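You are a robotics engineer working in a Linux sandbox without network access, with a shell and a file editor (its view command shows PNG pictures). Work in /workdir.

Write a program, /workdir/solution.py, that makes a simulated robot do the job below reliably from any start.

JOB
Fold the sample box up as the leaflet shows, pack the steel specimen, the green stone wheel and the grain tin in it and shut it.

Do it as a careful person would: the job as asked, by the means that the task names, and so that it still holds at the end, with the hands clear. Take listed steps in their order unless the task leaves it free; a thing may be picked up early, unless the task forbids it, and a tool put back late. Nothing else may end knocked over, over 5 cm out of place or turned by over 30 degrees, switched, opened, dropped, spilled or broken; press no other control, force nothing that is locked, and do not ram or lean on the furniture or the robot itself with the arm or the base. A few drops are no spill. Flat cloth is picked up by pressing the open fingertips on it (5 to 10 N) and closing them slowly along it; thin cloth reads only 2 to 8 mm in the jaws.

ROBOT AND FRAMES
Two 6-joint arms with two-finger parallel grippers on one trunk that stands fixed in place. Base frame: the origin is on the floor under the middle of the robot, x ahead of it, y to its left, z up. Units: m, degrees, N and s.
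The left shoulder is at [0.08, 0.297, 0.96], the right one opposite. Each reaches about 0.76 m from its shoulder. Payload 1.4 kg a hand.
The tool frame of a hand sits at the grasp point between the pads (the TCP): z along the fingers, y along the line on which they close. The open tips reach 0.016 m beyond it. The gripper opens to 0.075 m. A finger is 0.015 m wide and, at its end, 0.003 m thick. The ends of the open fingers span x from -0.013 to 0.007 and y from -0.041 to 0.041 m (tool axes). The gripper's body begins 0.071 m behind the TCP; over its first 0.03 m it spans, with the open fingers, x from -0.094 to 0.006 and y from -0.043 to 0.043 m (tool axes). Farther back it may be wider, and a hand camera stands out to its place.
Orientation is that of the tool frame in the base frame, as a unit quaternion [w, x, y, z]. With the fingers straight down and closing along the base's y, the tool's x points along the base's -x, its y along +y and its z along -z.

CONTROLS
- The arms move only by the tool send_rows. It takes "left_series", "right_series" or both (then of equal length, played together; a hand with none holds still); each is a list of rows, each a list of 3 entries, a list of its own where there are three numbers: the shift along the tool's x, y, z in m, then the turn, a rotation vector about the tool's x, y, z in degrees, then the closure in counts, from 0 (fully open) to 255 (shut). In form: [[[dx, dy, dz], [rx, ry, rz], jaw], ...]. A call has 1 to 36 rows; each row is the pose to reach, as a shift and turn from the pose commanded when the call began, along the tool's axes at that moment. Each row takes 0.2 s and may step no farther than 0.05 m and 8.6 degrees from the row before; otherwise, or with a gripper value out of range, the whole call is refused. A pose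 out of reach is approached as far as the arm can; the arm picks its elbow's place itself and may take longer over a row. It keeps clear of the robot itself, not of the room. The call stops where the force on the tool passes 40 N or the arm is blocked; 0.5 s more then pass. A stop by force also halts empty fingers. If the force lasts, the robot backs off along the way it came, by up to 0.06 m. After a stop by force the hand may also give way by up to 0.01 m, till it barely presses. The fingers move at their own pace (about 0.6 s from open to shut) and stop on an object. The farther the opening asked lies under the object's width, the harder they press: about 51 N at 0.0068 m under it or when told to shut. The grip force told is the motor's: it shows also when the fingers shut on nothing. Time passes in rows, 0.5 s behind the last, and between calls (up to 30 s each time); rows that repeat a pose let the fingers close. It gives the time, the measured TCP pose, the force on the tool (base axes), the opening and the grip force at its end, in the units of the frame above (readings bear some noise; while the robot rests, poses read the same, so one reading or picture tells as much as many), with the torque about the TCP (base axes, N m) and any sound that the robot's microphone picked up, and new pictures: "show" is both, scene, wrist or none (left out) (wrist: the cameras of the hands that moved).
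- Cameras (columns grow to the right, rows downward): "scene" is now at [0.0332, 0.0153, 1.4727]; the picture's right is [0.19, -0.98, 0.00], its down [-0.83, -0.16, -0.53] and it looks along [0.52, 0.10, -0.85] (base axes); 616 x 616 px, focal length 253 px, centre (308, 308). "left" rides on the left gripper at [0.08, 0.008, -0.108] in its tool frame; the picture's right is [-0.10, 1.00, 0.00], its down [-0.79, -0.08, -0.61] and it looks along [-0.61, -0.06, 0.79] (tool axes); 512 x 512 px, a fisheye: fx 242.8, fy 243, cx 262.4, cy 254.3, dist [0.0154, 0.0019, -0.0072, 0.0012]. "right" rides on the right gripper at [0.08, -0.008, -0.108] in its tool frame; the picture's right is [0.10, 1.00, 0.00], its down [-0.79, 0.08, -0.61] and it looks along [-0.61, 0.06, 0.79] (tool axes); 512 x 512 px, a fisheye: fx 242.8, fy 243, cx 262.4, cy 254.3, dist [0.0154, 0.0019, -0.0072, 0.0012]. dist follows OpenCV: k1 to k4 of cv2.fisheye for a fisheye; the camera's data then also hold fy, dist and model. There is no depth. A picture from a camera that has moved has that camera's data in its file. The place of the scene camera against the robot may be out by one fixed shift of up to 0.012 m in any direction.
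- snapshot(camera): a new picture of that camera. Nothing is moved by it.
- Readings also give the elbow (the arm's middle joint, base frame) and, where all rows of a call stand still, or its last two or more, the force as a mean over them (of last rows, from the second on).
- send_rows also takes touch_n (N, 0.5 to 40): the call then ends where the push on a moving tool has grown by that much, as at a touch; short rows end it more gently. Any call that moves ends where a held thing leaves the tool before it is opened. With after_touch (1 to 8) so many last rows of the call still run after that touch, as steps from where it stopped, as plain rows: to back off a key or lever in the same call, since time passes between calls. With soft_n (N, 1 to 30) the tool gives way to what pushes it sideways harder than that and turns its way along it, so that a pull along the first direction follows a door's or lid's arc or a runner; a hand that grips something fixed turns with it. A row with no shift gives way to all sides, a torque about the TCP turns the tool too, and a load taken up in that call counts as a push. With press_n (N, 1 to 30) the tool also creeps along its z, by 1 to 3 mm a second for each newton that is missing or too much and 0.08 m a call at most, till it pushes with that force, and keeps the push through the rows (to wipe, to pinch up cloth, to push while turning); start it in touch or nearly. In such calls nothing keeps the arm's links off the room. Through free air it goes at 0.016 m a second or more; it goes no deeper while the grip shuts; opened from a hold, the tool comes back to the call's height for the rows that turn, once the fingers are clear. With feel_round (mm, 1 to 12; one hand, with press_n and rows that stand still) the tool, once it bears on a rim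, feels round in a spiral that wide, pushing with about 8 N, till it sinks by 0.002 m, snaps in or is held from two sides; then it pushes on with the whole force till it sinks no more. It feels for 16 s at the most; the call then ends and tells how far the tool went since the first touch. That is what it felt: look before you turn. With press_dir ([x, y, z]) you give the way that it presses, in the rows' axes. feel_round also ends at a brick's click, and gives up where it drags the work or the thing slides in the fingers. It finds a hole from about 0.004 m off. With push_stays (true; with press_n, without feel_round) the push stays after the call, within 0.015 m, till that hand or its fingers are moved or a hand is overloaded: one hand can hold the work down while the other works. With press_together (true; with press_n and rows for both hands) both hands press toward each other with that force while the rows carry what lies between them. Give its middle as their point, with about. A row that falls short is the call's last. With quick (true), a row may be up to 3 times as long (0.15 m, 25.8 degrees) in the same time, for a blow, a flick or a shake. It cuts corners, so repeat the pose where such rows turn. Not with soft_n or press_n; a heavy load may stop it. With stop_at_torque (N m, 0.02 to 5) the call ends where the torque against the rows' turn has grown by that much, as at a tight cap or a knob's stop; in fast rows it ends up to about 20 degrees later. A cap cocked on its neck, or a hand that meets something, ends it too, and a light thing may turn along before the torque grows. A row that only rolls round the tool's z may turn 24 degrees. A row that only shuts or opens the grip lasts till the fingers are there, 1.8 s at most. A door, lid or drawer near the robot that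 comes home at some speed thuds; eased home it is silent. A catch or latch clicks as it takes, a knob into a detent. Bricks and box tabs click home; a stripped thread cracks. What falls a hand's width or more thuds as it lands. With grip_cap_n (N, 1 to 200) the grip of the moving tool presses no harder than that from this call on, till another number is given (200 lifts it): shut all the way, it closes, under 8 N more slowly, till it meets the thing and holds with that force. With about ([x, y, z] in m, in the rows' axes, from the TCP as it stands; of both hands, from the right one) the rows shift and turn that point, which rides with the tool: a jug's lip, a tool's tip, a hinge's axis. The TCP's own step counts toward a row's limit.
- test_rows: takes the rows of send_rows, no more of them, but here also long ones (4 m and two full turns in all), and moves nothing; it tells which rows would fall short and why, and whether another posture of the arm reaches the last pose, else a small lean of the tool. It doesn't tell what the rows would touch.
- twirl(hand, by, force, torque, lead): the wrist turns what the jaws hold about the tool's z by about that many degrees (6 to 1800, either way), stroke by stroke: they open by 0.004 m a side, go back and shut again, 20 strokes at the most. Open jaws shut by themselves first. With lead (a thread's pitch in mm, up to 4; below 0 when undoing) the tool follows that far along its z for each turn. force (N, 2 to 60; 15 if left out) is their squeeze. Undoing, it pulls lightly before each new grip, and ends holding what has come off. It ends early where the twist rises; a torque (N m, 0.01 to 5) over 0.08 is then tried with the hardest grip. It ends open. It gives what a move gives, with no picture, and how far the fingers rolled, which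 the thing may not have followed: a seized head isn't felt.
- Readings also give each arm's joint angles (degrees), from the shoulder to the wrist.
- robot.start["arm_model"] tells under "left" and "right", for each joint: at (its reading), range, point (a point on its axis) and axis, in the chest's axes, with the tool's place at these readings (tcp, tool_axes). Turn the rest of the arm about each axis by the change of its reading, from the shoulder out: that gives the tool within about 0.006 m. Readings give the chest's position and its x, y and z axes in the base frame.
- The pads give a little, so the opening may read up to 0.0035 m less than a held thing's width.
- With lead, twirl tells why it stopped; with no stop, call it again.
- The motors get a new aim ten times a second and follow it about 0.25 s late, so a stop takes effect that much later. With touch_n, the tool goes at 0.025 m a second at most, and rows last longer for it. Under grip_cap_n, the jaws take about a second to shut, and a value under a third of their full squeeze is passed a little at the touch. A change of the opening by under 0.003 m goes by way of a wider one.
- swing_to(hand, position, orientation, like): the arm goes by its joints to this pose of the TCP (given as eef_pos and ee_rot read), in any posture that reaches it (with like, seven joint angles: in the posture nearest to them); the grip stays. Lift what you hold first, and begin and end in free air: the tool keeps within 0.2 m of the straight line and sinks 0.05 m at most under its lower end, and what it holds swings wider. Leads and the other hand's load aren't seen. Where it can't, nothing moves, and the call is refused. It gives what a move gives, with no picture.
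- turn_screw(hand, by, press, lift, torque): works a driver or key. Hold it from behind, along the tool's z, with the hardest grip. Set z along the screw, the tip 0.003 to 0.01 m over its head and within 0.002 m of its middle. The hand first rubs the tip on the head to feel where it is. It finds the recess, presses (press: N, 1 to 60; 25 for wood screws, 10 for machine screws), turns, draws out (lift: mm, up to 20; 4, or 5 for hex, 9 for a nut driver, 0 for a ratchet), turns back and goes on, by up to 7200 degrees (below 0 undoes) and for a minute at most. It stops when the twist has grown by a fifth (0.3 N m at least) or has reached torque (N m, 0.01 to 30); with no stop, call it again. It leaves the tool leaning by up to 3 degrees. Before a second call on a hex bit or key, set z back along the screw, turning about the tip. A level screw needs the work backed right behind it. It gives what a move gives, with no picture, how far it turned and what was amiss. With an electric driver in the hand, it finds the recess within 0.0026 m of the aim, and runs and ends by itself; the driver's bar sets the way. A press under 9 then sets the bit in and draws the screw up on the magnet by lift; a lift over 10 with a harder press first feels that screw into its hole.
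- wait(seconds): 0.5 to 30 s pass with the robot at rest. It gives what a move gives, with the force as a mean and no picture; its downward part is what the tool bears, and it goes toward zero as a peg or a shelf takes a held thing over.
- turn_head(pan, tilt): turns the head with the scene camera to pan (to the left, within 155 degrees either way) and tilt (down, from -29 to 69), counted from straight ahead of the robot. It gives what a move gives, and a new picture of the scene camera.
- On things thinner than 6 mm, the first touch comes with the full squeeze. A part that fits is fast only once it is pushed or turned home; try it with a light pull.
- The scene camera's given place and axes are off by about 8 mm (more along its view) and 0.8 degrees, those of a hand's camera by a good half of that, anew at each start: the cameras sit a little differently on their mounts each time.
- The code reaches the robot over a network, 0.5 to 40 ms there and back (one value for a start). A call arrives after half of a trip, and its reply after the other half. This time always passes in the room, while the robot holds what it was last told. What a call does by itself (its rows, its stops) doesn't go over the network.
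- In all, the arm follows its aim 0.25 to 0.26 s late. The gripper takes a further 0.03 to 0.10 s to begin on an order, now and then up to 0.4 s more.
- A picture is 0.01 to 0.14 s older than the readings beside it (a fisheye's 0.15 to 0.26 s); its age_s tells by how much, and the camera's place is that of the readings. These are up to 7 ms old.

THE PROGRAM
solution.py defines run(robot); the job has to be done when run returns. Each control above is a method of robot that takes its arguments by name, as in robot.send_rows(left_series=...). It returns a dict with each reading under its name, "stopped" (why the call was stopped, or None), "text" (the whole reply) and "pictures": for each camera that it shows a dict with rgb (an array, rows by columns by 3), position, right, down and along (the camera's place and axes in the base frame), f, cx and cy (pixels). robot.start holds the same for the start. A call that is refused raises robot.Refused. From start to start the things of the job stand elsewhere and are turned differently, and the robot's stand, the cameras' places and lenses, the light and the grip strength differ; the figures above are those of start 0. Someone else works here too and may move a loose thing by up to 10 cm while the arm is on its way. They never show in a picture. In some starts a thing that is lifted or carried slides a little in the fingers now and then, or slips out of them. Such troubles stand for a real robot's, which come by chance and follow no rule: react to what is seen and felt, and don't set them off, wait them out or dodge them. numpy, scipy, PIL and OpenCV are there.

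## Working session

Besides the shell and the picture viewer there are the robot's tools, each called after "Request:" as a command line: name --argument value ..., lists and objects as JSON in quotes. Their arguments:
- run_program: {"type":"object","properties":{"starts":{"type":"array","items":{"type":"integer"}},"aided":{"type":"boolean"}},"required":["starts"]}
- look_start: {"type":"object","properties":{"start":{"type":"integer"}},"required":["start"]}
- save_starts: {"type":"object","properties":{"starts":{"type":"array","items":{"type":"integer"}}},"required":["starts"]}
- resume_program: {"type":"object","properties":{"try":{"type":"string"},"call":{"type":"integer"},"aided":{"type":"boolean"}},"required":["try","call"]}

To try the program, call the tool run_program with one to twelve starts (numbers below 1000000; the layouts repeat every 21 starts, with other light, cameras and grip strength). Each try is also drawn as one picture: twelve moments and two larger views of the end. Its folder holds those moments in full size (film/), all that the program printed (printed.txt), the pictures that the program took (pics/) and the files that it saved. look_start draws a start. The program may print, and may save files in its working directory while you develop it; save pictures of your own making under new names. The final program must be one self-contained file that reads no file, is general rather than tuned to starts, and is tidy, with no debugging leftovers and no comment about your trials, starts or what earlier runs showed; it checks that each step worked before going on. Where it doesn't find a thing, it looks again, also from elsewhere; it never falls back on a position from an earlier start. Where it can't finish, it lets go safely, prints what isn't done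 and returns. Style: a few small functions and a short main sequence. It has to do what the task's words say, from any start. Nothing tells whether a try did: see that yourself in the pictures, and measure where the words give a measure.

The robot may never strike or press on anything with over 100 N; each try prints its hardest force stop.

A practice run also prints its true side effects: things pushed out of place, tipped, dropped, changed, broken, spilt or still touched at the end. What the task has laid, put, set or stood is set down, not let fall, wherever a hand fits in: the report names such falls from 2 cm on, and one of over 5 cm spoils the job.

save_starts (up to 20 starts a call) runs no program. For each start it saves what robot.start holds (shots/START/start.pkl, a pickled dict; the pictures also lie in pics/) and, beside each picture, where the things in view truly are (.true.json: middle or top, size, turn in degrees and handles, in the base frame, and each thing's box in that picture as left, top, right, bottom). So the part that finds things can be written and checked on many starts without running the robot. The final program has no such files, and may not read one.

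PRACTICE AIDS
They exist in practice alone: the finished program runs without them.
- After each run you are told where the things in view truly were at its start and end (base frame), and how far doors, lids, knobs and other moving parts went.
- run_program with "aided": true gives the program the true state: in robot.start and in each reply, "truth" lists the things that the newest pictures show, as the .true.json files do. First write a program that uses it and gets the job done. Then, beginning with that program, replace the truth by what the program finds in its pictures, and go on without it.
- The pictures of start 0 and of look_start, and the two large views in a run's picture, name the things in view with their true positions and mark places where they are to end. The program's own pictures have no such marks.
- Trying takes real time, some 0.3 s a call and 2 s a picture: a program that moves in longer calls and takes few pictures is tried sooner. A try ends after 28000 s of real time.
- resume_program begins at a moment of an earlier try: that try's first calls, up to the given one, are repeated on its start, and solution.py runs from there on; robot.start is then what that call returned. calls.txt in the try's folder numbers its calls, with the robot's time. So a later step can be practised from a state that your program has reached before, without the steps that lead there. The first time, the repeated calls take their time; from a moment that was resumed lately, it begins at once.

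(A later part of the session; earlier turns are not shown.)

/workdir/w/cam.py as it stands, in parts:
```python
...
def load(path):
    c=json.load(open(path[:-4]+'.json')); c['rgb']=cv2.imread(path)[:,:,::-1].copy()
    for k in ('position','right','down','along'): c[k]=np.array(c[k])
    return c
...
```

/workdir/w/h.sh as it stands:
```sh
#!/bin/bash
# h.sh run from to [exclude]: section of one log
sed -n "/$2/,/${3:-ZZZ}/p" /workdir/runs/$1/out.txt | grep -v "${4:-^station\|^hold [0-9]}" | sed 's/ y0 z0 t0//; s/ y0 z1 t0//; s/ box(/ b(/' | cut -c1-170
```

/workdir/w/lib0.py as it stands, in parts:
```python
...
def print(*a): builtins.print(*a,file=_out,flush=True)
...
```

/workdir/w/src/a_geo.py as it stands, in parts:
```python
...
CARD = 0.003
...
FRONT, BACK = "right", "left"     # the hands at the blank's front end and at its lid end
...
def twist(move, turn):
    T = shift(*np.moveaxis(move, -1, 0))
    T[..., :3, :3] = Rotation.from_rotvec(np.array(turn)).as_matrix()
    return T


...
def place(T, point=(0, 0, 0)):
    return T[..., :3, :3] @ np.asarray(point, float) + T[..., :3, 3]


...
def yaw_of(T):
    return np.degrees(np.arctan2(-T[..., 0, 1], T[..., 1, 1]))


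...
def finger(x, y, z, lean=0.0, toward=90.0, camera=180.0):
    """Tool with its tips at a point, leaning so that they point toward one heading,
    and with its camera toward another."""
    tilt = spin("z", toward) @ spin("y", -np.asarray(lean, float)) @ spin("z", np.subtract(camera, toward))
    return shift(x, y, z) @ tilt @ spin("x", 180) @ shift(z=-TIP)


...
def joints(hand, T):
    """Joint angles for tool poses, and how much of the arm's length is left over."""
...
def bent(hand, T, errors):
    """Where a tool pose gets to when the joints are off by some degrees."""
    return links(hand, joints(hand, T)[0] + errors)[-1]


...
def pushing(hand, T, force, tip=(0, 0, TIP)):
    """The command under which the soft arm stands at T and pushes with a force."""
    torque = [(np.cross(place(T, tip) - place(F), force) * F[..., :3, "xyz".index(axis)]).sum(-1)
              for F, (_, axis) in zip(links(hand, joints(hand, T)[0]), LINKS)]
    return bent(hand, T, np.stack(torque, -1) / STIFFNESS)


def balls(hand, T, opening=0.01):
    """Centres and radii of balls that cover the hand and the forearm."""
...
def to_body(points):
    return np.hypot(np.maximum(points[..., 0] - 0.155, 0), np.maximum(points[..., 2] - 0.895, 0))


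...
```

```bash
cd /workdir/w; cat S.py; ls ../runs/068_start1 | head -30 | tr '\n' ' '; cat > q2.py <<'E'
from S import *
import pickle
c=pickle.load(open('/workdir/runs/068_start1/look_193.pkl','rb'))
j=c['job']; r=c['rig']
box=j['box']; print(place(box),yaw_of(box), r['errors'])
hold=finger(*place(box,(0,0.025,CARD)),30,330+yaw_of(box)+7,210+yaw_of(box)+7)
for T in (hold,pushing(BACK,hold,-14*Z)):
    T=bent(BACK,T,-r['errors'][BACK])
    c_,rad=balls(BACK,T); g=(to_body(c_)-rad)*1000
    print(place(T),joints(BACK,T)[0].round(),g.min().round(),g.argmin(),c_[g.argmin()])
g=np.diag([1.,-1,1,1])
T=g@twist([0.3322,-0.0749,0.7577],Rotation.from_quat([0.245,0.939,0.184,0.159]).as_rotvec())@g
for T in (T,pushing(BACK,T,-12.9*Z)):
    c_,rad=balls(BACK,T); g=(to_body(c_)-rad)*1000
    print(place(T),joints(BACK,T)[0].round(),g.min().round(),g.argmin(),c_[g.argmin()])
E
python3 q2.py
```

```text
import os,pickle,glob,time
src=''.join(open('/workdir/w/src/'+f).read() for f in sorted(os.listdir('/workdir/w/src')) if f[0] in 'abcd' and f.endswith('.py'))
log=print
exec(compile(src,'src','exec'))
np.set_printoptions(suppress=True,precision=2,linewidth=200)
from PIL import Image
def frames_of(folds): return np.stack(np.broadcast_arrays(*[panel(n,folds) for n in PANELS]),-3)
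def draw(view,frames,hands,img=None,col=(255,0,0),col2=(0,0,255)):
    img=view.shot['rgb'].copy() if img is None else img
    _,_,px,nr,oc=visible_edges(view,frames,hands)
    for p,o in zip(px,oc): cv2.circle(img,(int(p[0]*8+.5),int(p[1]*8+.5)),7,col2 if o else col,-1,cv2.LINE_AA,3)
    return img
calls.txt film film.png fit_008.jpg fit_010.jpg fit_012.jpg fit_014.jpg fit_016.jpg fit_019.jpg fit_021.jpg fit_023.jpg fit_025.jpg fit_027.jpg fit_070.jpg fit_073.jpg fit_074.jpg fit_076.jpg fit_079.jpg fit_080.jpg fit_084.jpg fit_094.jpg fit_104.jpg fit_115.jpg fit_123.jpg fit_127.jpg fit_135.jpg fit_140.jpg fit_148.jpg fit_153.jpg fit_161.jpg [0.35 0.05 0.74] -7.7997819765642005 {'right': array([ 1.05,  0.77, -0.76, -1.95, -0.14,  2.44]), 'left': array([ 0.49,  0.76,  1.28, -1.69,  2.85, -0.7 ])}
[0.34 0.06 0.76] [-33.  26.  47. -13.  -2. -61.] 43.0 14 [0.22 0.06 0.85]
[0.29 0.11 0.72] [-33.  29.  50.  -4.   1. -60.] 8.0 14 [0.18 0.08 0.83]
[0.33 0.07 0.76] [-33.  25.  49. -13.  -1. -62.] 36.0 14 [0.21 0.06 0.84]
[0.29 0.11 0.72] [-33.  28.  51.  -5.   2. -61.] 6.0 14 [0.18 0.09 0.82]
```

```bash
cd /workdir/runs; nproc; for d in 065* 068*; do echo $d $(stat -c %y $d/stage_001.pkl | cut -c12-19) $(stat -c %y $d/out.txt | cut -c12-19) $(tail -1 $d/calls.txt); done; grep -l "left the tool" */out.txt | wc -l; grep -h -B3 -A1 "left the tool" 06[3458]*/out.txt | grep -v "^shut\|^deep\|^--\|SOUND\|==== seat\|^roll\|^slide" | cut -c1-140 | head -40
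```

```text
2
065_start0 19:30:05 19:44:11 311 552.7 s snapshot
065_start1 19:30:05 19:44:43 324 570.5 s snapshot
065_start2 19:30:05 19:39:42 223 384.7 s snapshot
065_start4 19:30:05 19:45:00 326 590.9 s snapshot
068_start0 20:56:35 21:06:51 189 330.7 s snapshot
068_start1 20:56:34 21:08:14 196 360.1 s snapshot
068_start2 20:56:33 21:08:49 217 381.5 s snapshot
068_start3 20:56:32 21:09:06 225 401.3 s snapshot
17
    stopped in row 3 (right hand): the held thing left the tool; the commanded pose is now the []
    stopped in row 1 (right hand): the held thing left the tool; the commanded pose is now the []
    stopped in row 3 (left hand): the held thing left the tool; the commanded pose is now the  []
    stopped in row 3 (left hand): the held thing left the tool; the commanded pose is now the  []
    stopped in row 1 (left hand): the held thing left the tool; the commanded pose is now the  []
    stopped in row 1 (left hand): the held thing left the tool; the commanded pose is now the  []
    stopped in row 1 (left hand): the held thing left the tool; the commanded pose is now the  []
    stopped in row 2 (left hand): the held thing left the tool; the commanded pose is now the  []
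alone  t=352 r (0 -61 36.6) F(-0.6 -4.1 9.3) w=42.7 g=2 box(-2 2) y1 z0 t0 S=80 T=24 I=72 
    stopped in row 4 (right hand): the held thing left the tool; the commanded pose is now the []
    stopped in row 3 (right hand): the held thing left the tool; the commanded pose is now the []
    stopped in row 2 (right hand): the held thing left the tool; the commanded pose is now the []
    stopped in row 3 (right hand): the held thing left the tool; the commanded pose is now the []
    stopped in row 2 (right hand): the held thing left the tool; the commanded pose is now the []
    stopped in row 3 (left hand): the held thing left the tool; the commanded pose is now the  []
    stopped in row 3 (left hand): the held thing left the tool; the commanded pose is now the  []
    stopped in row 3 (right hand): the held thing left the tool; the commanded pose is now the []
    stopped in row 3 (right hand): the held thing left the tool; the commanded pose is now the []
    stopped in row 3 (right hand): the held thing left the tool; the commanded pose is now the []
    stopped in row 3 (left hand): the held thing left the tool; the commanded pose is now the  []
```

```bash
cd /workdir/w; rm -rf /tmp/src_68; cp -r src /tmp/src_68; grep -h FAILED ../runs/06[3-8]*/out.txt | cut -c1-120 | head; grep -h -A1 "^free" ../runs/06[3-8]*/out.txt | grep -o " [SsWw]:[0-9]*/[0-9]*\| [Ee][fb]:[0-9]*/[0-9]*\| flap:[0-9]*/[0-9]*" | awk -F'[:/]' '{n[$1]++; a[$1]=a[$1] " " $2 "/" $3} END{for(k in n) print k, a[k]}'; ./h.sh 065_start4 '==== back' 'ZZZ' '^station\|^hold [0-9]\|^transfer'
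```

```text
look243 r 177/117 d(-2 2 0|-0 0 -0) F:90/52 T:86/54 I:94/63 B:44/38 lid:2/0 Ef:90/85 ef:90/85 FAILED box(-1 -10) y0 z0 t
look289 r 120/85 d(1 -1 0|-0 -0 -2) F:91/54 T:86/52 I:94/64 B:38/37 lid:1/0 Ef:90/85 ef:90/85 FAILED box(3 -10) y0 z0 t0
look298 l 167/87 d(-25 -16 0|-0 0 12) F:88/54 T:86/52 I:94/64 B:45/37 Ef:90/85 ef:90/85 FAILED box(-19 -19) y12 z0 t0 
look273 l 11/270 d(-1 -5 0|0 -0 0) T:86/81 I:94/98 B:37/45 w:84/88 FAILED box(-66 -200) y15 z0 t0 B=45 lid=1 flap=61 
look285 r 2/197 d(0 0 0|0 -0 -0) T:86/81 I:94/98 B:37/30 w:84/88 FAILED box(-68 -231) y16 z0 t0 
look292 r 11/335 d(2 -7 0|0 -0 0) T:86/81 I:94/98 B:40/30 lid:2/-1 w:84/88 FAILED box(-68 -231) y16 z0 t0 
look300 r 11/315 d(1 -1 0|0 -0 0) T:86/81 I:94/98 B:89/30 lid:69/-1 flap:62/64 w:84/88 FAILED box(-68 -231) y16 z0 t0 
look296 l 0/346 d(0 0 0|-0 0 0) T:86/76 I:94/103 flap:61/65 FAILED box(-60 -199) y0 z0 t0 B=39 flap=65 
look296 l 98/140 d(1 -3 0|0 -0 0) T:86/76 I:94/103 flap:61/65 FAILED box(-174 -74) y0 z0 t0 
look308 l 0/205 d(0 0 0|0 0 -0) T:86/77 I:94/102 FAILED box(-287 -200) y-24 z0 t0 B=41 
 W  85/87 86/87 91/88 92/89 91/91 90/90
 Eb  84/83 83/83 83/83 84/85 83/86 86/86 85/86 85/86 84/86 83/86 82/82 85/82
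 s  87/85 85/85 84/86 84/85 85/86 86/86 87/86 88/88 84/87 87/87 87/87 88/87
 flap  83/83 84/84 84/82 61/61 61/61 60/62
 Ef  87/82 87/82 85/82 81/81 85/81 82/81 82/81 83/81 81/81 85/81 85/81 79/81
 w  89/85 88/85 82/86 83/88 83/88 88/88 85/89 84/88
 eb  82/83 84/83 83/82 87/87 87/88 87/87 87/88 87/87 88/88 87/88 87/87 86/87
 S  85/86 86/86 91/84 90/83 89/83 86/86 85/87 86/86 81/86 82/86 88/89 88/88 88/89 88/88 88/87
 ef  83/82 83/82 83/83 81/81 81/80 81/80 81/81 81/81 81/81 81/81 81/81 81/81
==== back (call 256)
under  t=467 l (-3 201 13.3) F(0.0 -0.3 0.1) w=0.2 g=43 b(-1 0) y0 z21 t15 
down   t=468 l (-2 175 50.7) F(2.5 0.9 -2.0) w=0.2 g=43 b(1 -3) y0 z2 t1 lid=12 
rise   t=470 l (-2 68 104.2) F(0.4 1.6 -0.5) w=0.2 g=43 b(1 -4) B=84 lid=9 
left   t=476 l (0 225 79.4) F(-1.1 -0.8 -0.1) w=0.2 g=44 b(1 -4) lid=0 
look267 r 315/19 d(-2 -1 0|-0 0 1) T:86/81 I:94/98 B:39/38 lid:1/0 b(3 2) I=98 B=38 
==== steel specimen (call 268)
good steel 0.99 at (0.387 -0.393) off (0 -8) y0
grip   t=493 r (-8 -343 6.9) F(-0.7 1.0 -0.2) w=19.6 g=57 b(3 2) 
lift   t=495 r (-13 -342 71.2) F(-0.6 0.4 -2.0) w=19.6 g=57 b(3 2) 
look276 r 295/13 d(1 0 0|0 0 -0) T:86/81 I:94/98 b(2 2) 
set    t=501 r (-3 35 11.5) F(-1.4 -1.2 3.4) w=19.6 g=57 b(2 2) 
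==== green stone wheel (call 280)
good green 1.00 at (0.506 -0.332) off (2 -10)
grip   t=513 r (111 -282 7.3) F(1.3 0.3 1.2) w=48.6 g=56 b(2 2) 
lift   t=515 r (107 -280 69.2) F(-2.7 0.3 -0.9) w=48.6 g=57 b(2 2) 
look288 r 294/25 d(0 0 0|-0 0 0) T:85/81 I:94/98 b(2 2) 
set    t=521 r (-32 -10 12.8) F(-0.6 -0.7 9.0) w=48.6 g=57 b(2 2) 
==== grain tin (call 292)
good grain 1.00 at (0.440 0.497) off (12 -5)
grip   t=534 l (50 546 7.6) F(0.3 0.4 2.1) w=46.0 g=57 b(2 2) 
lift   t=535 l (44 542 72.1) F(0.2 0.3 -1.8) w=46.0 g=57 b(2 2) 
look300 l 183/5 d(1 -2 0|-0 -0 -0) T:85/81 I:94/98 b(0 3) 
set    t=542 l (28 -12 13.7) F(-0.8 -0.1 3.9) w=46.0 g=57 b(0 3) 
==== shut (call 304)
look307 r 275/23 d(-2 3 0|-0 0 1) T:86/81 I:94/98 B:36/35 lid:-1/-1 b(2 0) B=35 lid=-1 flap=59 
steady t=557 r (0 -62 48.3) F(-0.8 -0.1 7.2) w=0.0 g=43 b(2 0) 
rise   t=560 l (-3 66 101.6) F(-0.7 0.0 -1.2) w=0.0 g=42 b(2 0) B=90 lid=5 
fall   t=561 l (-4 28 116.4) F(-0.4 1.9 -0.4) w=0.0 g=42 b(2 0) T=82 lid=30 
fall   t=562 l (-3 -1 105.7) F(-0.7 2.7 0.4) w=0.0 g=43 b(2 0) lid=50 
fall   t=565 l (-3 -16 88.2) F(-2.0 0.8 1.4) w=0.0 g=43 b(2 -1) lid=64 
look315 r 167/12 d(-1 -1 0|0 0 -0) B:89/90 lid:67/64 flap:60/59 b(4 0) 
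tuck   t=568 r (3 -55 83.6) F(1.1 -2.6 1.4) w=0.0 g=44 b(4 0) B=88 lid=66 flap=95 
in     t=569 r (2 -56 53.4) F(0.1 -1.7 -1.0) w=0.0 g=44 b(4 0) B=86 lid=82 flap=100 
off    t=570 r (0 -96 59.4) F(-1.4 0.8 0.2) w=0.0 g=44 b(4 0) flap=92 
home   t=572 l (-4 -26 43.4) F(-1.6 4.8 8.9) w=0.0 g=43 b(4 0) B=91 lid=92 flap=88 
left   t=579 l (0 -42 131.4) F(0.2 -0.0 0.2) w=0.0 g=42 b(4 0) B=88 lid=94 
later  t=590 l (0 -42 132.7) F(-0.5 -0.6 -0.0) w=0.0 g=42 b(4 0) 
==== end2 (call 325)
```

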